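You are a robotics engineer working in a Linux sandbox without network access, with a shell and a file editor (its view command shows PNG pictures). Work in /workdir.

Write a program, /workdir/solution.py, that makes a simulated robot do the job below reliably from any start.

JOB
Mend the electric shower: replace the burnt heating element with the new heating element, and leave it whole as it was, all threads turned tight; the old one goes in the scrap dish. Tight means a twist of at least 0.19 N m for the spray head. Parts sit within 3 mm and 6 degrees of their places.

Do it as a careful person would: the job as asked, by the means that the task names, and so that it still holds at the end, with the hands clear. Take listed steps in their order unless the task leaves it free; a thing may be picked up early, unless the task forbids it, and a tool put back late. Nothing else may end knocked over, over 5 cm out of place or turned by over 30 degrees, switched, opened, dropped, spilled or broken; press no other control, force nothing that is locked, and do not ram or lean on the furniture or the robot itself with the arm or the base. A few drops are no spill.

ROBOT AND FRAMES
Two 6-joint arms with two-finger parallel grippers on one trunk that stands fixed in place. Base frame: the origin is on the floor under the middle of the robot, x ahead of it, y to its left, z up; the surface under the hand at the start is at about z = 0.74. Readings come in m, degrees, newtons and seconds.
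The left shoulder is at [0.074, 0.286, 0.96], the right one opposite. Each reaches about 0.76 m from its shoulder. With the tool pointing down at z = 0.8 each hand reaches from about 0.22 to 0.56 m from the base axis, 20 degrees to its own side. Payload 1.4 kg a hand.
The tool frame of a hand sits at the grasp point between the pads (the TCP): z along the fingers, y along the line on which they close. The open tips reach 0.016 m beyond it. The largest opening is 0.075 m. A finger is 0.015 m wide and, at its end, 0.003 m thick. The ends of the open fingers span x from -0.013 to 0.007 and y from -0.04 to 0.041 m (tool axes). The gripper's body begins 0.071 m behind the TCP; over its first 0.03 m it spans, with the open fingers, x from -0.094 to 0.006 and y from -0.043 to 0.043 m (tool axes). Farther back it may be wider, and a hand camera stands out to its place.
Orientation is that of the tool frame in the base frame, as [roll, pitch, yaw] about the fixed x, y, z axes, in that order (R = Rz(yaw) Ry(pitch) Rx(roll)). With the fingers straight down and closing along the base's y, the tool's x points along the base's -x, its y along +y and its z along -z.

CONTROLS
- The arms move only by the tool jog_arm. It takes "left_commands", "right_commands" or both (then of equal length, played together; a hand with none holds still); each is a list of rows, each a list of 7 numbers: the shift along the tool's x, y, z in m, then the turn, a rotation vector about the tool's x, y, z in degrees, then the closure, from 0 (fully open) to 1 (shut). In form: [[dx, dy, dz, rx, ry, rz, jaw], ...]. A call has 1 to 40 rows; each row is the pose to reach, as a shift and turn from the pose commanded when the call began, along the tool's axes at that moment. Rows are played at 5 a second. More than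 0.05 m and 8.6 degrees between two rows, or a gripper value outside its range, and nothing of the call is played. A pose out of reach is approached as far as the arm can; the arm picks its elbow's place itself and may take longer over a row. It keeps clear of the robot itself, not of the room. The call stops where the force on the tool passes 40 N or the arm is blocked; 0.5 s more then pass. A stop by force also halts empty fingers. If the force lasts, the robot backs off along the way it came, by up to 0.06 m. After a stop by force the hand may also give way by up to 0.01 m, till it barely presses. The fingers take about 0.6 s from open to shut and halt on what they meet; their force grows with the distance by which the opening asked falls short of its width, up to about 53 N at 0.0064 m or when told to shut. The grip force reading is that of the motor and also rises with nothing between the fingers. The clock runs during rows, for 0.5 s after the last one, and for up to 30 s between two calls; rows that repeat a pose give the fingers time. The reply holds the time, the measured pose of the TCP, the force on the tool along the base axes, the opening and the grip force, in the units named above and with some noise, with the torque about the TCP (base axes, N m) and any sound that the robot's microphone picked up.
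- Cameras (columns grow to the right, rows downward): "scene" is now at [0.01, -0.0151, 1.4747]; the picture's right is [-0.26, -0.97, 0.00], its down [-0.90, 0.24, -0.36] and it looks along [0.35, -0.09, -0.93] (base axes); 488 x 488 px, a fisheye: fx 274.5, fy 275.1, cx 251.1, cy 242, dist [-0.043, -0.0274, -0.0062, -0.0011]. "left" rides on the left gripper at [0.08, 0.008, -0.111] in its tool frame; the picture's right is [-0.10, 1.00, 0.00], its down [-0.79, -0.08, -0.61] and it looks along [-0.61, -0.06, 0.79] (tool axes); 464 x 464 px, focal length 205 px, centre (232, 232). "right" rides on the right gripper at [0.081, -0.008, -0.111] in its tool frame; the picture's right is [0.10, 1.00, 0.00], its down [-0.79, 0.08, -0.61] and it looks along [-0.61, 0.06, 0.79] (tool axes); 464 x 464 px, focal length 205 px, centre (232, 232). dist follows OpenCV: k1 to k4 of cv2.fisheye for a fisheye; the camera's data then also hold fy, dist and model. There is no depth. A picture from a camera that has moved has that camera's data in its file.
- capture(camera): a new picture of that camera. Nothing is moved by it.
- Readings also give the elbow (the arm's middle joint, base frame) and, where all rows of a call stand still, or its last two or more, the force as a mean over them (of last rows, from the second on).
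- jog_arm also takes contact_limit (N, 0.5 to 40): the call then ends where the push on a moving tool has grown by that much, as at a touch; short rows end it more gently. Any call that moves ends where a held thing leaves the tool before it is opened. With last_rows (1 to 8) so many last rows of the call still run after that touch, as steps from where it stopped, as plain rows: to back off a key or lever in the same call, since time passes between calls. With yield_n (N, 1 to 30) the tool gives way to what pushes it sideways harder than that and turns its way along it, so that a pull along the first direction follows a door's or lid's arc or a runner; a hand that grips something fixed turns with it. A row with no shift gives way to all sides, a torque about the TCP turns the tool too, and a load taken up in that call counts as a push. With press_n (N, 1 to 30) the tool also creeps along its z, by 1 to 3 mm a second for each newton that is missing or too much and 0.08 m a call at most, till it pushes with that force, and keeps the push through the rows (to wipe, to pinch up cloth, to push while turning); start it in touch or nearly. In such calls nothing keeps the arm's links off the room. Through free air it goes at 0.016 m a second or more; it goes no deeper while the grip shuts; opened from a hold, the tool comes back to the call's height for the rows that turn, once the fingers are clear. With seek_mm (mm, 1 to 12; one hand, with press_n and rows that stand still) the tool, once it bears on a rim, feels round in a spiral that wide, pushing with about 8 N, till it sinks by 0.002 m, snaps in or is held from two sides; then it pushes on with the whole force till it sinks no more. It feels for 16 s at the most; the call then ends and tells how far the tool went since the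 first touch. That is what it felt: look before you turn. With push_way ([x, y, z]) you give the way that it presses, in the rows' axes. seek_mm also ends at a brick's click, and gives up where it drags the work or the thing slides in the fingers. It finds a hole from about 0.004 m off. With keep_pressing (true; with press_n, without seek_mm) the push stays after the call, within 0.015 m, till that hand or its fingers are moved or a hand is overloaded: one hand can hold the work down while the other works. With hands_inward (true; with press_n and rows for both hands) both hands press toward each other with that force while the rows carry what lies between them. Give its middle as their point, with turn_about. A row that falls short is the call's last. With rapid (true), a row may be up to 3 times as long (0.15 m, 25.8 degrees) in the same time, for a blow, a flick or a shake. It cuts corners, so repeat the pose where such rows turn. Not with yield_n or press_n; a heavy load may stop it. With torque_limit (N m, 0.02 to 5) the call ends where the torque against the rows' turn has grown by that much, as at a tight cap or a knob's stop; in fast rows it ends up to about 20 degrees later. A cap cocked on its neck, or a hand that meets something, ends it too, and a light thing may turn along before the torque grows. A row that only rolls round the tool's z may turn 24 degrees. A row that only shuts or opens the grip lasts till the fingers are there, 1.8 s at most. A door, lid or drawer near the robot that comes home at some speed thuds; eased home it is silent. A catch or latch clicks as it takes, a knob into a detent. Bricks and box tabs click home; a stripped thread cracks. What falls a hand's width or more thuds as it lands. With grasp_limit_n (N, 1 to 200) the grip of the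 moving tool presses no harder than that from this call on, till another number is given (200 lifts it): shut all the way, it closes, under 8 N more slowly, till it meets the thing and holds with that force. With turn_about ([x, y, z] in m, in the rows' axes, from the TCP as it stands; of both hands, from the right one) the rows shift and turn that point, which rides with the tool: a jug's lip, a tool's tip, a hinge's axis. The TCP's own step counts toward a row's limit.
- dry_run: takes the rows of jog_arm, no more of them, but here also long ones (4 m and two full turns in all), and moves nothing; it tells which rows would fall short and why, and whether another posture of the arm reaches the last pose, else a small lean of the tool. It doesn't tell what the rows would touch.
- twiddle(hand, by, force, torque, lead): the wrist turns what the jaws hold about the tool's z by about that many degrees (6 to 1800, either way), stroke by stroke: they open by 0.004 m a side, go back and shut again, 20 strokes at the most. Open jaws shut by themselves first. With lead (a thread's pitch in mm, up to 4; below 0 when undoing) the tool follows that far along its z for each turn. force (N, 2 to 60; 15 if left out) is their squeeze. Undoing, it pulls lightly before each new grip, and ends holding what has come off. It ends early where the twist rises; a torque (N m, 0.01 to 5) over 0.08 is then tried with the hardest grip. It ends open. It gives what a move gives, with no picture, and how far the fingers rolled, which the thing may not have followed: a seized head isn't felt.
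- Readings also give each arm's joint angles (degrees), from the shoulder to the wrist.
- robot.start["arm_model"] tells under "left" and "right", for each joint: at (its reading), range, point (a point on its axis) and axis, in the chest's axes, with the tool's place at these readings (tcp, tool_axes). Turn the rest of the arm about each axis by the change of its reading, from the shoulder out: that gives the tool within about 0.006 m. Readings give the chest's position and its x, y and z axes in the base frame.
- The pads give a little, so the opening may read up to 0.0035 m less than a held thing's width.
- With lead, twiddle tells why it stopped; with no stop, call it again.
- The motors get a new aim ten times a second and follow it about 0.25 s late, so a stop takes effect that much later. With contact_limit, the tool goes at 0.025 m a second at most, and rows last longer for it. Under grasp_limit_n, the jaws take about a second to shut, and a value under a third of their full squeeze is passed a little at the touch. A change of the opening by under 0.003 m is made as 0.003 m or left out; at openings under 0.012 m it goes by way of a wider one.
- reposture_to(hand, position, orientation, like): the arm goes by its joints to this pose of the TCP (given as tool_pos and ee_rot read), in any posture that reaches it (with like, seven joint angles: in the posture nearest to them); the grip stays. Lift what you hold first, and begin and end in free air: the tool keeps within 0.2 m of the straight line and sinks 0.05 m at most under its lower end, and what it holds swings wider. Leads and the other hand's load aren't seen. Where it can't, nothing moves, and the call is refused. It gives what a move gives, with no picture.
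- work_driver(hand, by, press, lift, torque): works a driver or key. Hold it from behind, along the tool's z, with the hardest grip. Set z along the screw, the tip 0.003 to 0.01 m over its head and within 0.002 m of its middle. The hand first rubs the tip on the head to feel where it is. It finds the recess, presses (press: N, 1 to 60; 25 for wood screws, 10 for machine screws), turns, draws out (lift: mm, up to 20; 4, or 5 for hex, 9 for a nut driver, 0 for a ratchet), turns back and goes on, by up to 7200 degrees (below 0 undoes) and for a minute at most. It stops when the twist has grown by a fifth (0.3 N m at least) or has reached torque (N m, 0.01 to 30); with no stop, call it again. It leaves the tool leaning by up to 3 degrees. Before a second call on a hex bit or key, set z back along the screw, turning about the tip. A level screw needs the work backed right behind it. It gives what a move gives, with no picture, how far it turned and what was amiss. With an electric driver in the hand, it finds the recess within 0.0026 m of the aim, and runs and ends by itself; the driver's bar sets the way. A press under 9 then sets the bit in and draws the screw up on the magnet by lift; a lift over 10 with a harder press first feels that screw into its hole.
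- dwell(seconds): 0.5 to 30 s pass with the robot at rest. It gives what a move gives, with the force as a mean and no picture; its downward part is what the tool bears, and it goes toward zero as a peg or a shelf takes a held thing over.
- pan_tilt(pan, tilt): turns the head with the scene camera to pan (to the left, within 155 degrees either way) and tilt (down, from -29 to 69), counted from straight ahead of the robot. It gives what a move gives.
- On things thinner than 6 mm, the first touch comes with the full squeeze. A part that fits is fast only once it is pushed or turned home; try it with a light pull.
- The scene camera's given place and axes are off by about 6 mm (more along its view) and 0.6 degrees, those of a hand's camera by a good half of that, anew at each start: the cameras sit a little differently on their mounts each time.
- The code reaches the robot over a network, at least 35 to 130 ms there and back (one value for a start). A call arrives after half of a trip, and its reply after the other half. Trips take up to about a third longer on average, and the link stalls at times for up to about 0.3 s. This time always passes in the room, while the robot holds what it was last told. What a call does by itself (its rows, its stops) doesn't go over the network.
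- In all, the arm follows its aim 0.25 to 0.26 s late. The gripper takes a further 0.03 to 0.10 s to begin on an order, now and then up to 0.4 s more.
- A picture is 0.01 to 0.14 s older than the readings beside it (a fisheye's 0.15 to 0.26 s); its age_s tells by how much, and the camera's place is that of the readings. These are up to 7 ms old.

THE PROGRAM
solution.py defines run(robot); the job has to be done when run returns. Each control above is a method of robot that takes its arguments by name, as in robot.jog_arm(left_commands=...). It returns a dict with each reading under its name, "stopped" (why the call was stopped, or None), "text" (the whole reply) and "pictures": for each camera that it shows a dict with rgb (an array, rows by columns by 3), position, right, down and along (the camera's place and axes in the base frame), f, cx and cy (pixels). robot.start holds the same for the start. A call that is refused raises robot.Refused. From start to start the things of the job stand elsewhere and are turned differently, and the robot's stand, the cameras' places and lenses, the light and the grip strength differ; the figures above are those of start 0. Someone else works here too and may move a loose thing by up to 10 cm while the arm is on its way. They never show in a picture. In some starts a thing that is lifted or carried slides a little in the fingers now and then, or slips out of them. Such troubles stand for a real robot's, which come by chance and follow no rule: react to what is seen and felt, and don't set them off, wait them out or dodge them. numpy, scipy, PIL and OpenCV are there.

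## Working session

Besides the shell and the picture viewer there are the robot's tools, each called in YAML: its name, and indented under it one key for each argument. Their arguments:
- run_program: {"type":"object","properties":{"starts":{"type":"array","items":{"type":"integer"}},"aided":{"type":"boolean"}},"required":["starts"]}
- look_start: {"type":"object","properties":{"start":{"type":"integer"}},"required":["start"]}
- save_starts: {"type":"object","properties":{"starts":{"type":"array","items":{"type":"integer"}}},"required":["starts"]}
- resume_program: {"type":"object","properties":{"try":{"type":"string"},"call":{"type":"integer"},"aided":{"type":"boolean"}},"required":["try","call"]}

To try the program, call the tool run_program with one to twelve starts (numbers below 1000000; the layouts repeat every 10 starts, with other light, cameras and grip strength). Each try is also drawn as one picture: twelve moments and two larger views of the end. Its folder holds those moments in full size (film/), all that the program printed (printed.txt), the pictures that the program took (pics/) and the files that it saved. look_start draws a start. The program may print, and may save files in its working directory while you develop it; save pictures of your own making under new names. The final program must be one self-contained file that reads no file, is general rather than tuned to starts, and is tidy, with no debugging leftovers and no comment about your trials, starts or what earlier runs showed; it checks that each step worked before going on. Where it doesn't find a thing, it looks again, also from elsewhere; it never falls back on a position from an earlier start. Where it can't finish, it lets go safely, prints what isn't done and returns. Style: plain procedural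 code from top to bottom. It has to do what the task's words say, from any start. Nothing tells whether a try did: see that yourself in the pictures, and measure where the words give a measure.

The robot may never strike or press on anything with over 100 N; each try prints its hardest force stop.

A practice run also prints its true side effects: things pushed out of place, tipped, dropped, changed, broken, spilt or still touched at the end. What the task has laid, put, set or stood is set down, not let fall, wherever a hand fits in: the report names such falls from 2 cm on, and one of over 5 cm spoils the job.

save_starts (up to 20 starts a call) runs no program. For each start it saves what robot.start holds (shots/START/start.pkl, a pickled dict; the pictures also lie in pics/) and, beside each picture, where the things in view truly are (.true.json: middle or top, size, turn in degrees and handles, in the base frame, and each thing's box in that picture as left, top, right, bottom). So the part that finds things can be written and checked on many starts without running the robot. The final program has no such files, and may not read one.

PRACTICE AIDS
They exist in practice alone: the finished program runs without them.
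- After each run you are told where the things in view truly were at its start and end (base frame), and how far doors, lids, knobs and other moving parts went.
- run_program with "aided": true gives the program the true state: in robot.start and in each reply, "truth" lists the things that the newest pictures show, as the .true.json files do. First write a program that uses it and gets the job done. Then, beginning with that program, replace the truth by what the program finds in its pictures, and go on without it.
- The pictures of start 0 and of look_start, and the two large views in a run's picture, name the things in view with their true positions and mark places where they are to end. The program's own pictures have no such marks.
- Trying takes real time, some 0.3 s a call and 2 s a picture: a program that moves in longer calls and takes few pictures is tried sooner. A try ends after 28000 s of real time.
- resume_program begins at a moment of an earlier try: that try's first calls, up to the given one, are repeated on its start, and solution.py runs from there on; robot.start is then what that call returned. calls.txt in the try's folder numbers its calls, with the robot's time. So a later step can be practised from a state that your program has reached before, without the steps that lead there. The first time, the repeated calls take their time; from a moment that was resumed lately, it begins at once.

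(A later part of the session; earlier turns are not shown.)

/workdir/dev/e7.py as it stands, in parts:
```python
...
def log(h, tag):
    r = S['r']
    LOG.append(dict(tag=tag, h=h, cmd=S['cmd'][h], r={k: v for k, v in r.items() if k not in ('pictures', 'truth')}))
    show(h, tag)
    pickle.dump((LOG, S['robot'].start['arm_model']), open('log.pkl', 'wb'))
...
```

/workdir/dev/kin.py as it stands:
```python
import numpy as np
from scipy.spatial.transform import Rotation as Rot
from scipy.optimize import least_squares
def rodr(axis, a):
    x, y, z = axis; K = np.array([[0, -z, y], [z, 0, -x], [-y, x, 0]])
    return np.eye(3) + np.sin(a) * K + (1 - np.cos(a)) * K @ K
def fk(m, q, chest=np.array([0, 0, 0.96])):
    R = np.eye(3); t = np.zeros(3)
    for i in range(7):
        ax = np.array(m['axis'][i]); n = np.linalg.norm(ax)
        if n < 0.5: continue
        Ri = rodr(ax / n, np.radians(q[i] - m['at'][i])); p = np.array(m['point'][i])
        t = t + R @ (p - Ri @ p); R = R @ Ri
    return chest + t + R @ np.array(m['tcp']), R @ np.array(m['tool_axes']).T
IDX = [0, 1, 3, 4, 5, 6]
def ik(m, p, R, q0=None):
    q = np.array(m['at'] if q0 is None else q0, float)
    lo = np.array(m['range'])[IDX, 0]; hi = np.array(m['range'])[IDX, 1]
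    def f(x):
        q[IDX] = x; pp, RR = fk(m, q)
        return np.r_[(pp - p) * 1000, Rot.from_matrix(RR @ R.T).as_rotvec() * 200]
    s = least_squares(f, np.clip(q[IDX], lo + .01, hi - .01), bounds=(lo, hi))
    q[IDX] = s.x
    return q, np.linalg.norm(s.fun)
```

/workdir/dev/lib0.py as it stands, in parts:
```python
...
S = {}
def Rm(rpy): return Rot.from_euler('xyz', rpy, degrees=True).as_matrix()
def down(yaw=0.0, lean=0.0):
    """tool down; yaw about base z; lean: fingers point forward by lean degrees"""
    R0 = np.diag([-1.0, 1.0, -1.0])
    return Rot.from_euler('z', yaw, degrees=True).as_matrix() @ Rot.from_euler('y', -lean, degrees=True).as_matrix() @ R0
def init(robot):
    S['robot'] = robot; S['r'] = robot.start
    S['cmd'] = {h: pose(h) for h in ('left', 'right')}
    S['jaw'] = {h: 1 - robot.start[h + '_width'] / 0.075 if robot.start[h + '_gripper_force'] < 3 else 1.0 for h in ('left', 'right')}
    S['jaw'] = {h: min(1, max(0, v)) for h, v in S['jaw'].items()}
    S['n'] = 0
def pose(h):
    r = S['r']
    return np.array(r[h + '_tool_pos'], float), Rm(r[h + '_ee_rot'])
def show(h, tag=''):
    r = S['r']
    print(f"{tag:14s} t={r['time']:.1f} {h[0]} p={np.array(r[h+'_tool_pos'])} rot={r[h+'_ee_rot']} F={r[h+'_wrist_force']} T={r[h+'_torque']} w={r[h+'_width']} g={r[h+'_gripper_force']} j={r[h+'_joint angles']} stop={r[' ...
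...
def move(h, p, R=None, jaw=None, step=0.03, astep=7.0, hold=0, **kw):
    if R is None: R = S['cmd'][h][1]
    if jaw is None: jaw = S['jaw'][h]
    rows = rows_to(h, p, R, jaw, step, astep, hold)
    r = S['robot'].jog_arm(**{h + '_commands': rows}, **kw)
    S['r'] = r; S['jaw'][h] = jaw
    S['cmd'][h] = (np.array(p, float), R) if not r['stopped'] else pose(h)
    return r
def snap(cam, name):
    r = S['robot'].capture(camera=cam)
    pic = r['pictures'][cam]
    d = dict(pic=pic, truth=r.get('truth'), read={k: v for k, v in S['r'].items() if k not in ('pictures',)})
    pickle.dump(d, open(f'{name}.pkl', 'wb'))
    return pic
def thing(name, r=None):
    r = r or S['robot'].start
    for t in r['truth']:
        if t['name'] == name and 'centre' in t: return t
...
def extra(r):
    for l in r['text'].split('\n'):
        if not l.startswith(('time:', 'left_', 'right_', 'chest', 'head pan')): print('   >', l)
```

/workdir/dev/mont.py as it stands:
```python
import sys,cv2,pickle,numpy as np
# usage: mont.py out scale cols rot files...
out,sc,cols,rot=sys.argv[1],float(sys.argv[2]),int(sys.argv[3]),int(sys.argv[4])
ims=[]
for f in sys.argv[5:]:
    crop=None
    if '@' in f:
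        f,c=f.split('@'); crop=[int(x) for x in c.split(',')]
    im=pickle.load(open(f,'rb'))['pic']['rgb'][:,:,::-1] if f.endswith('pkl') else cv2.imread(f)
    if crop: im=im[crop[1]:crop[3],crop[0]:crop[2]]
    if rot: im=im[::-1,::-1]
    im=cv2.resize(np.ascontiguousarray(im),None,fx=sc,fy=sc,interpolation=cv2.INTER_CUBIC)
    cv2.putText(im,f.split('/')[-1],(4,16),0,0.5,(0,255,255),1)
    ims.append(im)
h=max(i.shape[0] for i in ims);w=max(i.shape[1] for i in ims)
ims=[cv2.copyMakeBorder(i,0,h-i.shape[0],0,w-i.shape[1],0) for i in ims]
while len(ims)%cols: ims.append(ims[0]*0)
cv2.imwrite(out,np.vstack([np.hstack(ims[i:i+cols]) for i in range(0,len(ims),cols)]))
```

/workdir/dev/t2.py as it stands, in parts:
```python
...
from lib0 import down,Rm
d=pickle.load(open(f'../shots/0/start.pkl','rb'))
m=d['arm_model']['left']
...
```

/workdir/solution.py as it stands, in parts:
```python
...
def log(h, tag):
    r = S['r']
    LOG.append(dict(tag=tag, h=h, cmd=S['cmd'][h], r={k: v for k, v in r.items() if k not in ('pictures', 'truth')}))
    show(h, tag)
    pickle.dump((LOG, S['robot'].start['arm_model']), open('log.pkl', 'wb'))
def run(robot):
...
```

run_program:
  starts: [5]

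```text
start 5: the program ran to its end; ended at 73 s after 43 calls; force stops 2, the hardest at 41 N; side effects: none; picture: runs/009_start5/film.png
truly, at the start (base frame, m): electric shower middle [0.493, -0.101, 0.77], turned -110.0 degrees; new heating element middle [0.497, -0.357, 0.771], turned -100.0 degrees; spray head middle [0.487, -0.117, 0.822], turned -110.0 degrees; scrap dish top [0.505, 0.119, 0.744], turned -93.0 degrees; scrap dish middle [0.505, 0.119, 0.752], turned -93.0 degrees; card holder middle [0.497, -0.357, 0.747], turned -100.0 degrees
truly, at the end (base frame, m): electric shower middle [0.563, -0.078, 0.77], turned -118.0 degrees; new heating element middle [0.497, -0.357, 0.771], turned -100.0 degrees; spray head middle [0.554, -0.093, 0.822], turned -118.0 degrees; scrap dish top [0.505, 0.119, 0.744], turned -93.0 degrees; scrap dish middle [0.505, 0.119, 0.752], turned -93.0 degrees; card holder middle [0.497, -0.357, 0.747], turned -100.0 degrees
[-0.06, 0.04, 0.01] w=0.0 g=43.3 j=[28.4, 42.0, 0.0, 101.6, 35.9, 88.9, 48.0] stop=None
after          t=51.5 r p=[ 0.3626 -0.0962  0.755 ] rot=[178.9, -0.4, 160.3] F=[-1.2, -2.3, 15.9] T=[0.01, 0.03, 0.02] w=0.0 g=42.6 j=[28.4, 42.0, 0.0, 101.6, 35.9, 88.9, 48.0] stop=None
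   > right joints allow a turn about the tool's z of: [70.0, -170.0]
up 20          t=52.7 r p=[ 0.3625 -0.0959  0.7559] rot=[178.8, -0.4, 160.3] F=[0.2, -0.9, 6.5] T=[-0.03, 0.0, 0.02] w=0.0 g=43.5 j=[28.4, 41.8, 0.0, 101.7, 35.9, 88.9, 48.0] stop=None
away           t=55.1 r p=[ 0.2958 -0.3002  0.8923] rot=[179.6, -0.3, 160.0] F=[0.0, 0.7, -0.6] T=[0.0, -0.06, -0.02] w=0.0 g=42.7 j=[-3.4, 5.0, 0.0, 119.8, 55.3, 89.6, 16.6] stop=None
free           t=58.0 l p=[0.3797 0.0236 0.8504] rot=[-179.6, 39.6, 110.6] F=[-0.6, 1.1, 0.1] T=[0.03, 0.09, 0.03] w=0.0 g=40.5 j=[35.3, 20.0, 0.0, 117.5, 8.3, 68.7, -27.7] stop=None
z 0.77         t=62.4 l p=[0.3814 0.0198 0.772 ] rot=[179.9, 40.0, 110.1] F=[0.4, 0.5, -0.3] T=[0.03, 0.02, -0.02] w=0.0 g=40.3 j=[35.6, 32.3, 0.0, 121.9, -9.0, 68.8, -27.6] stop=None
z 0.752        t=64.4 l p=[0.3818 0.0196 0.7616] rot=[179.9, 40.2, 110.1] F=[-2.1, 4.1, 6.5] T=[0.02, 0.01, -0.02] w=0.0 g=40.3 j=[35.5, 34.2, 0.0, 122.2, -11.4, 68.8, -27.6] stop=None
z 0.745        t=66.0 l p=[0.3813 0.0196 0.7609] rot=[180.0, 40.4, 110.1] F=[-5.4, 6.2, 11.9] T=[0.1, 0.01, -0.01] w=0.0 g=40.3 j=[35.5, 34.3, 0.0, 122.4, -11.7, 68.5, -27.6] stop=None
z 0.735        t=67.7 l p=[0.3809 0.0192 0.7599] rot=[-179.3, 40.7, 110.5] F=[-7.9, 9.2, 20.8] T=[0.1, 0.05, -0.04] w=0.0 g=40.4 j=[35.3, 34.6, 0.0, 122.4, -12.1, 67.8, -27.4] stop=None
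z 0.72         t=69.3 l p=[0.3795 0.021  0.7623] rot=[-176.7, 41.2, 112.3] F=[0.1, 0.8, 1.2] T=[0.01, 0.06, -0.02] w=0.0 g=0.1 j=[34.4, 34.3, 0.0, 122.4, -11.3, 65.8, -27.0] stop=stopped in row 5 (left hand): the force on the tool passed its limit at 40 N (the readings are from after the stop); the commanded pose is now the measured one
z 0.7          t=71.5 l p=[0.3769 0.0234 0.762 ] rot=[-172.5, 41.9, 115.4] F=[-0.4, 0.8, 2.2] T=[0.09, 0.04, 0.03] w=0.0 g=0.1 j=[33.1, 34.5, 0.0, 122.4, -10.7, 62.7, -26.0] stop=stopped in row 9 (left hand): the force on the tool passed its limit at 41 N (the readings are from after the stop); the commanded pose is now the measured one
z 0.76         t=73.1 l p=[0.3773 0.023  0.7616] rot=[-172.4, 41.4, 115.7] F=[-4.1, 5.7, 8.1] T=[0.04, -0.02, 0.02] w=0.0 g=0.1 j=[33.2, 34.7, 0.0, 122.0, -10.2, 63.1, -25.7] stop=None
```

```bash
cd /workdir; R=$(ls -d runs/* | tail -1); echo $R; cat $R/printed.txt | grep -v "joints allow" | cut -c1-330 | sed 's/ w=.* j=/ j=/; s/stop=None//'
```

```text
runs/009_start5
free           t=5.1 r p=[ 0.36   -0.0994  0.8014] rot=[-179.8, 0.0, 160.2] F=[2.7, 0.8, 0.2] T=[0.03, 0.07, 0.04] j=[28.6, 35.8, 0.0, 99.6, 44.7, 90.2, 48.4] 
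free hold      t=6.7 r p=[ 0.3603 -0.0991  0.8011] rot=[-179.9, 0.1, 160.1] F=[-0.1, -0.7, 0.1] T=[0.02, 0.0, -0.02] j=[28.6, 35.8, 0.0, 99.6, 44.6, 90.1, 48.4] 
[0.001, 0, 0]  t=7.5 r p=[ 0.36   -0.0992  0.8011] rot=[-179.8, 0.0, 160.2] F=[-0.7, -1.1, 0.7] T=[0.01, -0.01, 0.04] j=[28.6, 35.9, 0.0, 99.6, 44.6, 90.1, 48.4] 
[0.002, 0, 0]  t=8.3 r p=[ 0.3609 -0.0996  0.8011] rot=[-179.9, 0.0, 160.1] F=[-2.2, -0.3, 0.7] T=[-0.01, -0.01, -0.05] j=[28.5, 35.9, 0.0, 99.5, 44.6, 90.1, 48.4] 
[0.004, 0, 0]  t=9.0 r p=[ 0.3638 -0.0989  0.8009] rot=[179.9, 0.2, 160.0] F=[-0.3, -0.2, 0.0] T=[0.02, 0.01, -0.02] j=[28.4, 36.3, 0.0, 98.9, 44.7, 90.1, 48.4] 
[0.003, 0, 0]  t=10.0 r p=[ 0.3642 -0.0988  0.801 ] rot=[179.9, 0.3, 160.0] F=[0.7, 0.0, 0.4] T=[0.0, -0.03, 0.02] j=[28.4, 36.2, 0.0, 98.9, 44.6, 90.1, 48.4] 
[0.002, 0, 0]  t=10.7 r p=[ 0.3635 -0.0977  0.8013] rot=[179.9, 0.3, 160.2] F=[2.0, 0.6, -1.1] T=[-0.01, 0.0, 0.0] j=[28.6, 36.2, 0.0, 99.0, 44.6, 90.1, 48.4] 
[0, 0, 0]      t=11.5 r p=[ 0.3597 -0.0999  0.7994] rot=[-179.6, -0.2, 160.1] F=[0.5, 0.6, -0.2] T=[-0.01, 0.0, -0.01] j=[28.5, 36.2, 0.0, 99.6, 44.6, 90.1, 48.4] 
[0, 0.001, 0]  t=12.3 r p=[ 0.3594 -0.0998  0.7993] rot=[-179.6, -0.2, 160.2] F=[1.3, 0.2, -0.3] T=[0.01, 0.07, 0.01] j=[28.6, 36.2, 0.0, 99.6, 44.6, 90.1, 48.4] 
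[0, 0.002, 0]  t=13.0 r p=[ 0.3593 -0.0999  0.7992] rot=[-179.6, -0.2, 160.2] F=[-0.6, -0.6, -0.2] T=[0.01, 0.01, 0.01] j=[28.6, 36.2, 0.0, 99.6, 44.6, 90.1, 48.4] 
[0, 0.004, 0]  t=13.8 r p=[ 0.3582 -0.0973  0.7991] rot=[-179.6, -0.2, 160.2] F=[-0.2, 0.0, -0.6] T=[-0.02, 0.06, 0.02] j=[28.9, 36.2, 0.0, 99.6, 44.6, 90.1, 48.7] 
[0, 0.002, 0]  t=14.6 r p=[ 0.3586 -0.0978  0.7991] rot=[-179.6, -0.2, 160.1] F=[0.9, 1.1, -0.1] T=[0.0, 0.02, 0.01] j=[28.8, 36.2, 0.0, 99.6, 44.6, 90.1, 48.7] 
[0, 0, 0]      t=15.3 r p=[ 0.3582 -0.0986  0.7986] rot=[-179.7, -0.2, 160.2] F=[2.9, 2.0, -1.6] T=[0.02, 0.06, 0.03] j=[28.8, 36.1, 0.0, 99.8, 44.4, 90.1, 48.6] 
[0, 0, -0.001] t=16.1 r p=[ 0.359  -0.099   0.7982] rot=[-179.7, -0.1, 160.1] F=[0.3, 0.7, -0.1] T=[-0.01, 0.0, -0.04] j=[28.7, 36.2, 0.0, 99.8, 44.3, 90.1, 48.6] 
[0, 0, -0.002] t=16.9 r p=[ 0.3593 -0.0997  0.7983] rot=[-179.7, -0.1, 160.1] F=[0.6, 0.4, -0.3] T=[0.0, -0.01, -0.01] j=[28.6, 36.2, 0.0, 99.8, 44.3, 90.1, 48.5] 
[0, 0, -0.004] t=17.6 r p=[ 0.3603 -0.0989  0.7974] rot=[-179.9, 0.1, 160.1] F=[0.8, -0.6, -0.4] T=[-0.01, 0.01, -0.02] j=[28.6, 36.2, 0.0, 100.0, 43.8, 90.1, 48.5] 
[0, 0, -0.008] t=18.4 r p=[ 0.3607 -0.099   0.7948] rot=[179.9, 0.2, 160.1] F=[-0.6, 0.1, 0.5] T=[-0.01, 0.06, 0.02] j=[28.6, 36.4, 0.0, 100.3, 43.1, 90.1, 48.5] 
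z 0.77         t=20.6 r p=[ 0.3618 -0.0982  0.786 ] rot=[179.7, 0.4, 160.1] F=[-2.2, -0.8, 7.0] T=[0.02, -0.62, -0.09] j=[28.6, 37.5, 0.0, 100.8, 41.2, 90.1, 48.5] 
z 0.756        t=22.3 r p=[ 0.3727 -0.0915  0.7822] rot=[177.5, 2.4, 160.1] F=[-2.7, -1.3, 11.5] T=[-0.05, -0.75, -0.12] j=[28.7, 37.9, 0.0, 100.9, 37.8, 90.2, 48.6] 
z 0.75         t=23.9 r p=[ 0.3729 -0.0915  0.7817] rot=[177.5, 2.4, 160.0] F=[-5.3, -3.3, 16.6] T=[-0.07, -1.39, -0.22] j=[28.7, 37.9, 0.0, 100.9, 37.7, 90.2, 48.6] 
z 0.74         t=25.7 r p=[ 0.3898 -0.0825  0.7769] rot=[174.3, 5.3, 159.8] F=[-3.7, -1.2, 17.1] T=[-0.11, -1.23, -0.12] j=[28.7, 38.7, 0.0, 100.7, 32.9, 90.2, 48.6] 
z 0.73         t=27.4 r p=[ 0.3968 -0.0792  0.7746] rot=[173.2, 6.4, 159.7] F=[-5.7, -2.8, 22.4] T=[-0.16, -1.72, -0.25] j=[28.7, 39.2, 0.0, 100.5, 31.0, 90.3, 48.6] 
z 0.72         t=29.2 r p=[ 0.4067 -0.0757  0.772 ] rot=[172.1, 8.2, 159.4] F=[-6.2, -1.0, 24.2] T=[-0.52, -1.79, -0.22] j=[28.7, 39.9, 0.0, 100.0, 28.7, 91.0, 48.6] 
z 0.72         t=30.6 r p=[ 0.4067 -0.0757  0.772 ] rot=[172.1, 8.3, 159.4] F=[-6.2, -1.0, 23.1] T=[-0.5, -1.74, -0.19] j=[28.7, 39.9, 0.0, 100.0, 28.7, 91.0, 48.6] 
z 0.7          t=32.8 r p=[ 0.4302 -0.0685  0.7634] rot=[169.6, 12.7, 158.7] F=[-6.4, -2.4, 27.2] T=[-0.65, -1.86, -0.31] j=[28.8, 41.9, 0.0, 99.2, 22.9, 92.8, 48.5] 
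z 0.72         t=34.9 r p=[ 0.4301 -0.0688  0.7666] rot=[169.6, 12.8, 158.9] F=[-0.7, 0.1, 17.6] T=[-0.58, -1.14, -0.01] j=[28.8, 41.4, 0.0, 99.2, 23.2, 92.8, 48.3] 
z 0.74         t=37.1 r p=[ 0.4017 -0.0734  0.7673] rot=[172.3, 7.6, 160.5] F=[-0.5, 0.8, 11.2] T=[-0.26, -1.06, 0.06] j=[29.2, 40.4, 0.0, 100.3, 28.4, 90.6, 48.2] 
z 0.76         t=39.3 r p=[ 0.3714 -0.0925  0.7685] rot=[177.8, 2.3, 161.0] F=[-1.3, 0.1, 0.9] T=[0.01, -0.06, 0.04] j=[28.8, 39.7, 0.0, 101.4, 35.7, 90.2, 47.7] 
press15        t=43.8 r p=[ 0.3626 -0.0962  0.755 ] rot=[178.9, -0.4, 160.3] F=[-2.0, -2.4, 15.1] T=[-0.03, 0.02, 0.02] j=[28.4, 42.0, 0.0, 101.6, 35.9, 88.9, 48.0] 
after          t=45.4 r p=[ 0.3626 -0.0962  0.755 ] rot=[178.9, -0.4, 160.3] F=[-1.8, -2.6, 16.0] T=[-0.04, 0.02, -0.04] j=[28.4, 42.0, 0.0, 101.6, 35.9, 88.9, 48.0] 
press15 keep   t=50.0 r p=[ 0.3626 -0.0962  0.755 ] rot=[178.9, -0.4, 160.3] F=[-2.1, -3.0, 17.0] T=[-0.06, 0.04, 0.01] j=[28.4, 42.0, 0.0, 101.6, 35.9, 88.9, 48.0] 
after          t=51.5 r p=[ 0.3626 -0.0962  0.755 ] rot=[178.9, -0.4, 160.3] F=[-1.2, -2.3, 15.9] T=[0.01, 0.03, 0.02] j=[28.4, 42.0, 0.0, 101.6, 35.9, 88.9, 48.0] 
up 20          t=52.7 r p=[ 0.3625 -0.0959  0.7559] rot=[178.8, -0.4, 160.3] F=[0.2, -0.9, 6.5] T=[-0.03, 0.0, 0.02] j=[28.4, 41.8, 0.0, 101.7, 35.9, 88.9, 48.0] 
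away           t=55.1 r p=[ 0.2958 -0.3002  0.8923] rot=[179.6, -0.3, 160.0] F=[0.0, 0.7, -0.6] T=[0.0, -0.06, -0.02] j=[-3.4, 5.0, 0.0, 119.8, 55.3, 89.6, 16.6] 
free           t=58.0 l p=[0.3797 0.0236 0.8504] rot=[-179.6, 39.6, 110.6] F=[-0.6, 1.1, 0.1] T=[0.03, 0.09, 0.03] j=[35.3, 20.0, 0.0, 117.5, 8.3, 68.7, -27.7] 
z 0.77         t=62.4 l p=[0.3814 0.0198 0.772 ] rot=[179.9, 40.0, 110.1] F=[0.4, 0.5, -0.3] T=[0.03, 0.02, -0.02] j=[35.6, 32.3, 0.0, 121.9, -9.0, 68.8, -27.6] 
z 0.752        t=64.4 l p=[0.3818 0.0196 0.7616] rot=[179.9, 40.2, 110.1] F=[-2.1, 4.1, 6.5] T=[0.02, 0.01, -0.02] j=[35.5, 34.2, 0.0, 122.2, -11.4, 68.8, -27.6] 
z 0.745        t=66.0 l p=[0.3813 0.0196 0.7609] rot=[180.0, 40.4, 110.1] F=[-5.4, 6.2, 11.9] T=[0.1, 0.01, -0.01] j=[35.5, 34.3, 0.0, 122.4, -11.7, 68.5, -27.6] 
z 0.735        t=67.7 l p=[0.3809 0.0192 0.7599] rot=[-179.3, 40.7, 110.5] F=[-7.9, 9.2, 20.8] T=[0.1, 0.05, -0.04] j=[35.3, 34.6, 0.0, 122.4, -12.1, 67.8, -27.4] 
z 0.72         t=69.3 l p=[0.3795 0.021  0.7623] rot=[-176.7, 41.2, 112.3] F=[0.1, 0.8, 1.2] T=[0.01, 0.06, -0.02] j=[34.4, 34.3, 0.0, 122.4, -11.3, 65.8, -27.0] stop=stopped in row 5 (left hand): the force on the tool passed its limit at 40 N (the readings are from after the stop); the commanded pose is now the meas
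z 0.7          t=71.5 l p=[0.3769 0.0234 0.762 ] rot=[-172.5, 41.9, 115.4] F=[-0.4, 0.8, 2.2] T=[0.09, 0.04, 0.03] j=[33.1, 34.5, 0.0, 122.4, -10.7, 62.7, -26.0] stop=stopped in row 9 (left hand): the force on the tool passed its limit at 41 N (the readings are from after the stop); the commanded pose is now the meas
z 0.76         t=73.1 l p=[0.3773 0.023  0.7616] rot=[-172.4, 41.4, 115.7] F=[-4.1, 5.7, 8.1] T=[0.04, -0.02, 0.02] j=[33.2, 34.7, 0.0, 122.0, -10.2, 63.1, -25.7] 
```

```bash
cd /workdir/dev; cat >> kin.py <<'EOF'
def jac(m, q):
    p0, R0 = fk(m, q); J = np.zeros((6, 6))
    for k, i in enumerate(IDX):
        qq = np.array(q, float); qq[i] += 0.01
        p, R = fk(m, qq)
        J[:, k] = np.r_[p - p0, Rot.from_matrix(R @ R0.T).as_rotvec()] / np.radians(0.01)
    return J
EOF
cat > t3.py <<'EOF'
import pickle
from kin import *
from lib0 import Rm
np.set_printoptions(precision=2,suppress=True,linewidth=200)
LOG,M=pickle.load(open('../runs/009_start5/log.pkl','rb'))
for e in LOG:
    h=e['h']; m=M[h]; r=e['r']
    if not e['tag'].startswith(('z','free')) or r['stopped']: continue
    q=np.array(r[h+'_joint angles'])
    q,_=ik(m,np.array(r[h+'_tool_pos']),Rm(r[h+'_ee_rot']),q)
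    qc,err=ik(m,*e['cmd'],q)
    tau=-jac(m,q).T@np.r_[r[h+'_wrist_force'],r[h+'_torque']]
    print(h[0],e['tag'].ljust(10),'dq',(qc-q)[IDX],'tau',tau)
EOF
python3 t3.py
```

```text
r free       dq [-0.15 -0.03  0.42 -0.54 -0.13  0.05] tau [ 0.26  0.46  1.02  0.61 -0.03 -0.03]
r free hold  dq [-0.16 -0.01  0.33 -0.33 -0.14 -0.06] tau [ 0.21 -0.02 -0.13 -0.1  -0.07  0.01]
r z 0.77     dq [-0.16  2.    0.96 -2.47 -0.1  -0.06] tau [-0.11  2.54  0.93 -0.19  0.01 -0.02]
r z 0.756    dq [-0.27  3.51  1.43 -1.48 -0.15 -0.12] tau [-0.04  4.18  1.69 -0.26 -0.01 -0.03]
r z 0.75     dq [-0.25  4.27  1.61 -2.42 -0.15 -0.2 ] tau [ 0.15  5.96  1.97 -0.56 -0.25  0.  ]
r z 0.74     dq [-0.26  5.01  1.89  0.87 -0.23 -0.18] tau [-0.29  6.72  3.11  0.16 -0.01 -0.  ]
r z 0.73     dq [-0.24  5.98  2.29  1.06 -0.34 -0.13] tau [-0.07  8.8   3.76  0.12 -0.21 -0.02]
r z 0.72     dq [-0.27  6.84  2.78  1.7  -1.01 -0.2 ] tau [-0.82  9.69  4.39  0.34 -0.24  0.01]
r z 0.72     dq [-0.3   6.89  2.7   1.8  -1.09 -0.22] tau [-0.85  9.22  4.12  0.29 -0.23  0.03]
r z 0.7      dq [-0.34  8.05  3.42  4.65 -2.87 -0.07] tau [-0.28 11.3   5.18  0.75 -0.64  0.02]
r z 0.72     dq [-0.33  5.35  3.57  7.27 -2.89  0.15] tau [-0.19  7.93  4.74  1.27 -0.53  0.12]
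r z 0.74     dq [-0.75  3.28  2.27  5.24 -0.58  0.32] tau [-0.45  5.14  3.22  0.97 -0.22  0.1 ]
r z 0.76     dq [-0.34  1.19  0.65  1.33 -0.22  0.72] tau [-0.34  0.17 -0.21 -0.22  0.13  0.05]
l free       dq [ 0.39  0.28 -0.05 -0.74  0.05  0.03] tau [ 0.22 -0.17 -0.46 -0.33 -0.05 -0.08]
l z 0.77     dq [ 0.05  0.21  0.31 -0.45 -0.12 -0.06] tau [ 0.25 -0.15 -0.1  -0.06 -0.11  0.03]
l z 0.752    dq [ 0.11  1.59  0.32 -1.67  0.01 -0.08] tau [ 0.71  1.8  -0.06 -0.23 -0.02 -0.01]
l z 0.745    dq [ 0.15  2.83  0.11 -2.57  0.21 -0.1 ] tau [ 0.47  3.15 -0.36 -0.56  0.23 -0.11]
l z 0.735    dq [ 0.33  4.48  0.08 -4.18  0.85 -0.27] tau [ 0.69  5.95  0.28 -0.48  0.55 -0.17]
l z 0.76     dq [ 0.05  0.8  -0.63 -0.61 -0.27 -0.05] tau [ 0.69  1.91 -0.73 -0.64  0.16 -0.11]
```

```bash
cd /workdir/dev; python3 - <<'EOF'
import pickle
d=pickle.load(open('../shots/0/start.pkl','rb'))
open('model.py','w').write('MODEL = '+repr(d['arm_model'])+'\n')
EOF
cat >> lib0.py <<'EOF'
KP = np.array([80, 80, 80, 10, 10, 10.0])
def ffpose(h, p, R, F, M=np.zeros(3)):
    m = MODEL[h]
    q, _ = ik(m, p, R, S['r'][h + '_joint angles'])
    q[IDX] += np.degrees(jac(m, q).T @ np.r_[F, M] / KP)
    return fk(m, q)
def move2(goals, n, hold=0, **kw):
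    args = {}
    for h, (p, R) in goals.items():
        p0, R0 = S['cmd'][h]
        d = R0.T @ (np.array(p) - p0); rv = np.degrees(Rot.from_matrix(R0.T @ R).as_rotvec())
        rows = [[float(x) for x in list(d * k / n) + list(rv * k / n) + [S['jaw'][h]]] for k in range(1, n + 1)]
        args[h + '_commands'] = rows + [rows[-1]] * hold
    r = S['robot'].jog_arm(**args, **kw); S['r'] = r
    for h in goals: S['cmd'][h] = goals[h] if not r['stopped'] else pose(h)
    return r
def tr2(skip=('leaflet', 'scrap dish','kitchen light switch','card holder','spray head','baffle plate')):
    r = S['robot'].capture(camera='scene')
    for t in r.get('truth', []):
        if 'centre' in t and t['name'] not in skip: print('     ', t['name'], t['centre'], t['yaw'], t['tilt'], t['foot_top_z'])
    return r
EOF
cat > e8.py <<'EOF'
def run(robot):
    init(robot)
    S['jaw']['left'] = 1.0; S['jaw']['right'] = 1.0
    pr, Rr = pose('right'); pl, Rl = pose('left')
    for f in (4, 7, 10, 13, 16, 19, 22, 25):
        F = np.array([0, 0, f * 1.0])
        M = np.cross(pr - pl, -F)
        r = move2({'right': ffpose('right', pr, Rr, F), 'left': ffpose('left', pl, Rl, -F, M)}, 3, hold=2)
        show('right', f'pull {f}'); show('left'); extra(r); tr2()
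        if pose('right')[0][2] > pr[2] + 0.015: break
    snap('right', 'a0'); snap('left', 'l0')
EOF
cat kin.py model.py lib0.py e8.py > ../solution.py
```

```text
(no output)
```

resume_program:
  try: "008_start5"
  call: 107
  aided: true

```text
start 5: the program ran to its end; ended at 204 s after 16 calls; force stops 0; side effects: wj shower is still touched; wj chamber is still touched; picture: runs/010_start5/film.png
truly, at the start (base frame, m): electric shower middle [0.493, -0.101, 0.77], turned -110.0 degrees; new heating element middle [0.497, -0.357, 0.771], turned -100.0 degrees; spray head middle [0.487, -0.117, 0.822], turned -110.0 degrees; scrap dish top [0.505, 0.119, 0.744], turned -93.0 degrees; scrap dish middle [0.505, 0.119, 0.752], turned -93.0 degrees; card holder middle [0.497, -0.357, 0.747], turned -100.0 degrees
truly, at the end (base frame, m): electric shower middle [0.419, -0.057, 0.773], turned -70.0 degrees; baffle plate middle [0.52, -0.202, 0.752], turned -49.0 degrees; new heating element middle [0.497, -0.357, 0.771], turned -100.0 degrees; heating chamber middle [0.435, -0.064, 0.858], turned -71.0 degrees; spray head middle [0.33, -0.237, 0.776], turned -15.0 degrees; burnt heating element middle [0.425, -0.07, 0.797], turned -70.0 degrees; scrap dish top [0.505, 0.119, 0.744], turned -93.0 degrees; scrap dish middle [0.505, 0.119, 0.752], turned -93.0 degrees; card holder middle [0.497, -0.357, 0.747], turned -100.0 degrees; leaflet middle [0.82, -0.176, 0.873], turned -90.0 degrees
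truly, parts that move: kitchen light switch slides from 0 (shut) to 4 (open) mm: -0 at the start, -0 to -0 on the way, -0 at the end
0 l p=[0.3908 0.0061 0.7674] rot=[-179.4, 48.1, 109.9] F=[-0.3, -1.0, 13.6] T=[-0.22, -0.25, -0.01] w=0.0264 g=59.8 j=[34.3, 35.3, 0.0, 124.4, -21.5, 63.6, -25.9] stop=None
   > left joints allow a turn about the tool's z of: [90.0, -150.0]
   > right joints allow a turn about the tool's z of: [70.0, -170.0]
      electric shower [0.423, -0.067, 0.77] -71.0 1 [0.739, 0.802]
      heating chamber [0.428, -0.084, 0.794] -71.0 1 [0.765, 0.822]
pull 16        t=200.7 r p=[ 0.427  -0.0825  0.8191] rot=[-179.5, -0.1, 160.4] F=[-0.5, 1.0, -8.1] T=[-0.63, -0.17, 0.06] w=0.0483 g=59.7 j=[26.5, 48.3, 0.0, 72.9, 59.1, 90.3, 46.1] stop=None
               t=200.7 l p=[0.388  0.0081 0.7647] rot=[-179.0, 47.2, 110.2] F=[0.9, -2.8, 15.4] T=[-0.24, -0.26, -0.07] w=0.0264 g=60.0 j=[34.4, 35.4, 0.0, 124.5, -20.7, 64.0, -26.0] stop=None
   > left joints allow a turn about the tool's z of: [90.0, -150.0]
   > right joints allow a turn about the tool's z of: [70.0, -170.0]
      electric shower [0.423, -0.067, 0.771] -71.0 2 [0.738, 0.803]
      heating chamber [0.428, -0.083, 0.794] -71.0 1 [0.765, 0.823]
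pull 19        t=202.3 r p=[ 0.4257 -0.0816  0.8207] rot=[-179.4, 0.1, 160.3] F=[-0.6, 3.2, -11.9] T=[-1.01, 0.0, -0.03] w=0.0483 g=60.0 j=[26.8, 47.9, 0.0, 73.4, 59.0, 90.5, 46.4] stop=None
               t=202.3 l p=[0.3867 0.0088 0.763 ] rot=[-179.5, 46.6, 109.9] F=[1.0, -3.8, 17.6] T=[-0.23, -0.4, -0.04] w=0.0264 g=60.2 j=[34.7, 35.4, 0.0, 124.5, -20.4, 64.6, -26.2] stop=None
   > left joints allow a turn about the tool's z of: [90.0, -150.0]
   > right joints allow a turn about the tool's z of: [70.0, -170.0]
      electric shower [0.422, -0.066, 0.771] -71.0 3 [0.736, 0.806]
      heating chamber [0.427, -0.082, 0.795] -71.0 3 [0.765, 0.824]
pull 22        t=204.0 r p=[ 0.4338 -0.0661  0.881 ] rot=[173.3, 1.2, 160.2] F=[0.0, 0.0, 0.3] T=[-0.02, 0.02, -0.04] w=0.0485 g=59.7 j=[26.5, 41.7, 0.0, 70.3, 62.2, 86.2, 46.4] stop=None
               t=204.0 l p=[0.3816 0.016  0.7539] rot=[-177.9, 44.1, 112.5] F=[4.0, -6.3, 17.7] T=[-0.35, 0.08, 0.07] w=0.0264 g=60.3 j=[34.7, 36.1, 0.0, 124.7, -19.0, 66.0, -25.2] stop=None
   > left joints allow a turn about the tool's z of: [90.0, -150.0]
   > right joints allow a turn about the tool's z of: [70.0, -170.0]
   > heard: pop
      electric shower [0.419, -0.057, 0.773] -70.0 10 [0.726, 0.821]
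      heating chamber [0.435, -0.064, 0.858] -71.0 7 [0.827, 0.89]
      burnt heating element [0.425, -0.07, 0.797] -70.0 10 [0.77, 0.823]
```

```bash
cd /workdir; R=$(ls -d runs/* | tail -1); echo $R; python3 dev/mont.py tmp/m.png 1.3 2 1 $R/a0.pkl $R/l0.pkl; cat $R/printed.txt | grep -v "joints allow\|new heat" | cut -c1-330 | sed 's/ g=.* j=/ j=/; s/stop=None//'; tail -10 $R/calls.txt | tr '\n' ';'
```

```text
runs/010_start5
pull 4         t=194.0 r p=[ 0.4279 -0.0833  0.8168] rot=[179.8, -0.5, 160.4] F=[0.2, 0.2, -2.9] T=[-0.06, -0.03, 0.01] w=0.0483 j=[26.1, 48.4, 0.0, 73.5, 58.2, 89.5, 45.7] 
               t=194.0 l p=[0.3943 0.0034 0.7724] rot=[179.8, 49.9, 109.0] F=[0.7, -1.3, 2.7] T=[-0.15, -0.11, 0.0] w=0.0264 j=[34.0, 35.1, 0.0, 124.7, -23.5, 62.8, -25.8] 
      electric shower [0.423, -0.068, 0.77] -72.0 0 [0.74, 0.8]
      heating chamber [0.429, -0.085, 0.793] -72.0 0 [0.765, 0.821]
pull 7         t=195.7 r p=[ 0.4279 -0.0834  0.8175] rot=[179.9, -0.4, 160.4] F=[0.6, 1.8, -4.7] T=[-0.22, -0.07, 0.03] w=0.0483 j=[26.1, 48.4, 0.0, 73.3, 58.5, 89.6, 45.7] 
               t=195.7 l p=[0.3929 0.0041 0.7709] rot=[-179.9, 49.3, 109.4] F=[0.2, -2.1, 5.5] T=[-0.15, -0.21, 0.0] w=0.0264 j=[34.1, 35.2, 0.0, 124.6, -22.8, 63.0, -25.8] 
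      electric shower [0.423, -0.068, 0.77] -71.0 0 [0.74, 0.801]
      heating chamber [0.429, -0.084, 0.793] -71.0 0 [0.765, 0.821]
pull 10        t=197.3 r p=[ 0.4278 -0.0836  0.8179] rot=[-180.0, -0.4, 160.4] F=[0.0, 1.8, -3.8] T=[-0.36, -0.13, 0.03] w=0.0483 j=[26.1, 48.4, 0.0, 73.2, 58.7, 89.7, 45.8] 
               t=197.3 l p=[0.3912 0.0042 0.7691] rot=[-179.7, 48.9, 109.5] F=[0.8, -1.7, 10.4] T=[-0.18, -0.12, -0.1] w=0.0264 j=[34.3, 35.2, 0.0, 124.7, -22.6, 63.3, -25.7] 
      electric shower [0.423, -0.067, 0.77] -71.0 0 [0.739, 0.801]
      heating chamber [0.429, -0.084, 0.793] -71.0 0 [0.765, 0.822]
pull 13        t=199.0 r p=[ 0.4274 -0.0831  0.8185] rot=[-179.7, -0.2, 160.4] F=[-1.1, 1.4, -8.4] T=[-0.56, -0.12, -0.04] w=0.0483 j=[26.3, 48.4, 0.0, 73.1, 58.9, 90.0, 45.9] 
               t=199.0 l p=[0.3908 0.0061 0.7674] rot=[-179.4, 48.1, 109.9] F=[-0.3, -1.0, 13.6] T=[-0.22, -0.25, -0.01] w=0.0264 j=[34.3, 35.3, 0.0, 124.4, -21.5, 63.6, -25.9] 
      electric shower [0.423, -0.067, 0.77] -71.0 1 [0.739, 0.802]
      heating chamber [0.428, -0.084, 0.794] -71.0 1 [0.765, 0.822]
pull 16        t=200.7 r p=[ 0.427  -0.0825  0.8191] rot=[-179.5, -0.1, 160.4] F=[-0.5, 1.0, -8.1] T=[-0.63, -0.17, 0.06] w=0.0483 j=[26.5, 48.3, 0.0, 72.9, 59.1, 90.3, 46.1] 
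               t=200.7 l p=[0.388  0.0081 0.7647] rot=[-179.0, 47.2, 110.2] F=[0.9, -2.8, 15.4] T=[-0.24, -0.26, -0.07] w=0.0264 j=[34.4, 35.4, 0.0, 124.5, -20.7, 64.0, -26.0] 
      electric shower [0.423, -0.067, 0.771] -71.0 2 [0.738, 0.803]
      heating chamber [0.428, -0.083, 0.794] -71.0 1 [0.765, 0.823]
pull 19        t=202.3 r p=[ 0.4257 -0.0816  0.8207] rot=[-179.4, 0.1, 160.3] F=[-0.6, 3.2, -11.9] T=[-1.01, 0.0, -0.03] w=0.0483 j=[26.8, 47.9, 0.0, 73.4, 59.0, 90.5, 46.4] 
               t=202.3 l p=[0.3867 0.0088 0.763 ] rot=[-179.5, 46.6, 109.9] F=[1.0, -3.8, 17.6] T=[-0.23, -0.4, -0.04] w=0.0264 j=[34.7, 35.4, 0.0, 124.5, -20.4, 64.6, -26.2] 
      electric shower [0.422, -0.066, 0.771] -71.0 3 [0.736, 0.806]
      heating chamber [0.427, -0.082, 0.795] -71.0 3 [0.765, 0.824]
pull 22        t=204.0 r p=[ 0.4338 -0.0661  0.881 ] rot=[173.3, 1.2, 160.2] F=[0.0, 0.0, 0.3] T=[-0.02, 0.02, -0.04] w=0.0485 j=[26.5, 41.7, 0.0, 70.3, 62.2, 86.2, 46.4] 
               t=204.0 l p=[0.3816 0.016  0.7539] rot=[-177.9, 44.1, 112.5] F=[4.0, -6.3, 17.7] T=[-0.35, 0.08, 0.07] w=0.0264 j=[34.7, 36.1, 0.0, 124.7, -19.0, 66.0, -25.2] 
   > heard: pop
      electric shower [0.419, -0.057, 0.773] -70.0 10 [0.726, 0.821]
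      heating chamber [0.435, -0.064, 0.858] -71.0 7 [0.827, 0.89]
      burnt heating element [0.425, -0.07, 0.797] -70.0 10 [0.77, 0.823]
114 199.0 s jog_arm;115 199.1 s capture;116 200.7 s jog_arm;117 200.7 s capture;118 202.3 s jog_arm;119 202.4 s capture;120 204.0 s jog_arm;121 204.1 s capture;122 204.1 s capture;123 204.2 s capture;
```

View /workdir/tmp/m.png

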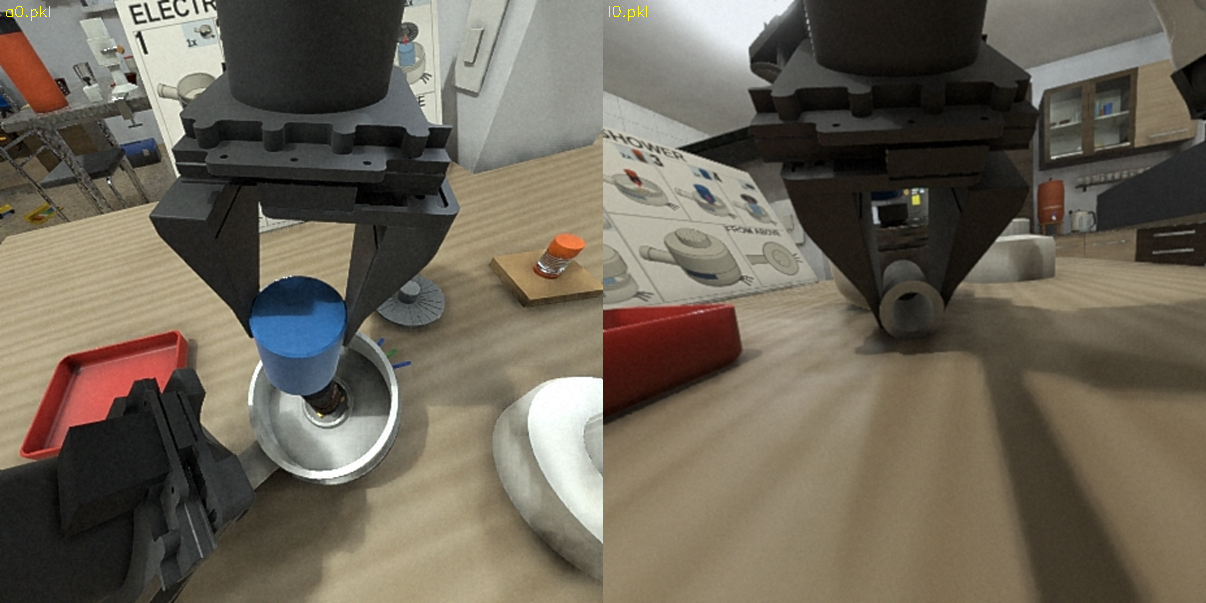

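```bash
cd /workdir/dev; cat > e9.py <<'EOF'
def pull(forces, share=1.0):
    pr, Rr = pose('right'); pl, Rl = pose('left')
    for f in forces:
        F = np.array([0, 0, f * 1.0])
        M = np.cross(pl - pr, F)
        Ml = -M / np.linalg.norm(M) * min(0.3, np.linalg.norm(M))
        r = move2({'right': ffpose('right', pr, Rr, F, share * (M + Ml)), 'left': ffpose('left', pl, Rl, -F * 0.7, Ml)}, 2, hold=1)
        show('right', f'pull {f}'); show('left'); extra(r); tr2()
        if pose('right')[0][2] > pr[2] + 0.025: break
    r = move2({'right': (pr + [0, 0, 0.075], Rr), 'left': (pl, Rl)}, 4, hold=1)
    show('right', f'back'); show('left'); extra(r); tr2()
def run(robot):
    init(robot)
    S['jaw']['left'] = 1.0; S['jaw']['right'] = 1.0
    pull((10, 16, 19, 22, 25, 28))
    snap('right', 'a0')
    move('right', [0.42, -0.3, 0.88], down(0, 10))
    r = move('right', [0.42, -0.3, 0.80]); snap('right', 'a1')
    r = move('right', [0.42, -0.3, 0.783], step=0.005); show('right'); tr2()
    move('right', S['cmd']['right'][0], jaw=0.0)
    move('right', [0.42, -0.3, 0.87])
    move('left', S['cmd']['left'][0], jaw=0.55); move('left', S['cmd']['left'][0], jaw=1.0); show('left')
    r = tr2()
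    c = np.array(thing('burnt heating element', r)['centre']); c[2] = 0
    move('right', c + [0, 0, 0.86], down(20, 10), jaw=0.4); snap('right', 'b0')
    move('right', c + [0, 0, 0.82], step=0.01); show('right'); snap('right', 'b1')
    move('right', c + [0, 0, 0.818], jaw=1.0); show('right'); snap('right', 'b2')
    pull((6, 10, 14, 18, 22, 25, 28))
    snap('right', 'b3'); snap('left', 'l0')
EOF
cat kin.py model.py lib0.py e9.py > ../solution.py
```

```text
(no output)
```

resume_program:
  try: "008_start5"
  call: 107
  aided: true

```text
start 5: the program ran to its end; ended at 221 s after 39 calls; force stops 0; side effects: wj shower is still touched; wj element old is still touched; picture: runs/011_start5/film.png
truly, at the start (base frame, m): electric shower middle [0.493, -0.101, 0.77], turned -110.0 degrees; new heating element middle [0.497, -0.357, 0.771], turned -100.0 degrees; spray head middle [0.487, -0.117, 0.822], turned -110.0 degrees; scrap dish top [0.505, 0.119, 0.744], turned -93.0 degrees; scrap dish middle [0.505, 0.119, 0.752], turned -93.0 degrees; card holder middle [0.497, -0.357, 0.747], turned -100.0 degrees
truly, at the end (base frame, m): electric shower middle [0.423, -0.06, 0.771], turned -70.0 degrees; baffle plate middle [0.52, -0.202, 0.752], turned -49.0 degrees; heating chamber middle [0.431, -0.298, 0.768], turned -50.0 degrees; spray head middle [0.33, -0.237, 0.776], turned -15.0 degrees; burnt heating element middle [0.429, -0.081, 0.863], turned -70.0 degrees; scrap dish middle [0.505, 0.119, 0.752], turned -93.0 degrees; card holder middle [0.497, -0.357, 0.747], turned -100.0 degrees; leaflet middle [0.82, -0.176, 0.873], turned -90.0 degrees
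 tool's z of: [90.0, -150.0]
   > right joints allow a turn about the tool's z of: [110.0, -130.0]
      electric shower [0.423, -0.064, 0.77] -71.0 0 [0.74, 0.8]
      heating chamber [0.431, -0.298, 0.768] -50.0 0 [0.74, 0.796]
      burnt heating element [0.429, -0.081, 0.791] -70.0 0 [0.766, 0.815]
pull 14        t=217.8 r p=[ 0.43   -0.0785  0.8224] rot=[179.1, 10.4, -160.5] F=[3.3, 2.4, -11.1] T=[-0.8, -0.2, -0.05] w=0.024 g=60.3 j=[30.2, 41.6, 0.0, 83.3, 44.8, 91.0, 10.5] stop=None
               t=217.8 l p=[0.3904 0.0084 0.764 ] rot=[-179.8, 48.8, 109.5] F=[0.1, -0.8, 7.5] T=[-0.05, -0.04, -0.02] w=0.026 g=59.9 j=[33.9, 35.8, 0.0, 125.4, -23.7, 63.2, -26.1] stop=None
   > left joints allow a turn about the tool's z of: [90.0, -150.0]
   > right joints allow a turn about the tool's z of: [110.0, -130.0]
      electric shower [0.423, -0.064, 0.77] -70.0 0 [0.74, 0.801]
      heating chamber [0.431, -0.298, 0.768] -50.0 0 [0.74, 0.796]
      burnt heating element [0.429, -0.081, 0.791] -70.0 0 [0.766, 0.816]
pull 18        t=219.3 r p=[ 0.4447 -0.0455  0.8773] rot=[170.2, 17.4, -161.8] F=[0.4, -0.3, -0.1] T=[-0.05, -0.01, 0.06] w=0.024 g=60.0 j=[30.2, 36.7, 0.0, 79.7, 44.7, 84.0, 11.5] stop=None
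               t=219.3 l p=[0.3892 0.0116 0.7599] rot=[-179.8, 47.8, 110.1] F=[-0.8, 0.2, 8.2] T=[-0.11, 0.01, 0.05] w=0.026 g=59.6 j=[33.9, 36.1, 0.0, 125.6, -23.4, 64.0, -26.0] stop=None
   > left joints allow a turn about the tool's z of: [90.0, -150.0]
   > right joints allow a turn about the tool's z of: [110.0, -130.0]
   > heard: pop
      electric shower [0.423, -0.06, 0.771] -70.0 4 [0.735, 0.808]
      heating chamber [0.431, -0.298, 0.768] -50.0 0 [0.74, 0.796]
      burnt heating element [0.447, -0.042, 0.848] -69.0 11 [0.821, 0.876]
back           t=220.9 r p=[ 0.4285 -0.0801  0.892 ] rot=[-179.9, 10.2, -160.2] F=[-0.4, -0.6, -0.3] T=[0.02, -0.01, -0.02] w=0.024 g=59.4 j=[30.5, 37.3, 0.0, 74.2, 58.5, 92.0, 10.6] stop=None
               t=220.9 l p=[0.3909 0.0104 0.7628] rot=[-180.0, 48.4, 109.8] F=[-0.7, 0.2, 1.2] T=[0.03, 0.05, 0.04] w=0.026 g=59.9 j=[33.8, 35.9, 0.0, 125.5, -23.6, 63.7, -26.1] stop=None
   > left joints allow a turn about the tool's z of: [90.0, -150.0]
   > right joints allow a turn about the tool's z of: [110.0, -130.0]
      electric shower [0.423, -0.06, 0.771] -70.0 4 [0.735, 0.808]
      heating chamber [0.431, -0.298, 0.768] -50.0 0 [0.74, 0.796]
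      burnt heating element [0.429, -0.081, 0.863] -70.0 0 [0.838, 0.887]
```

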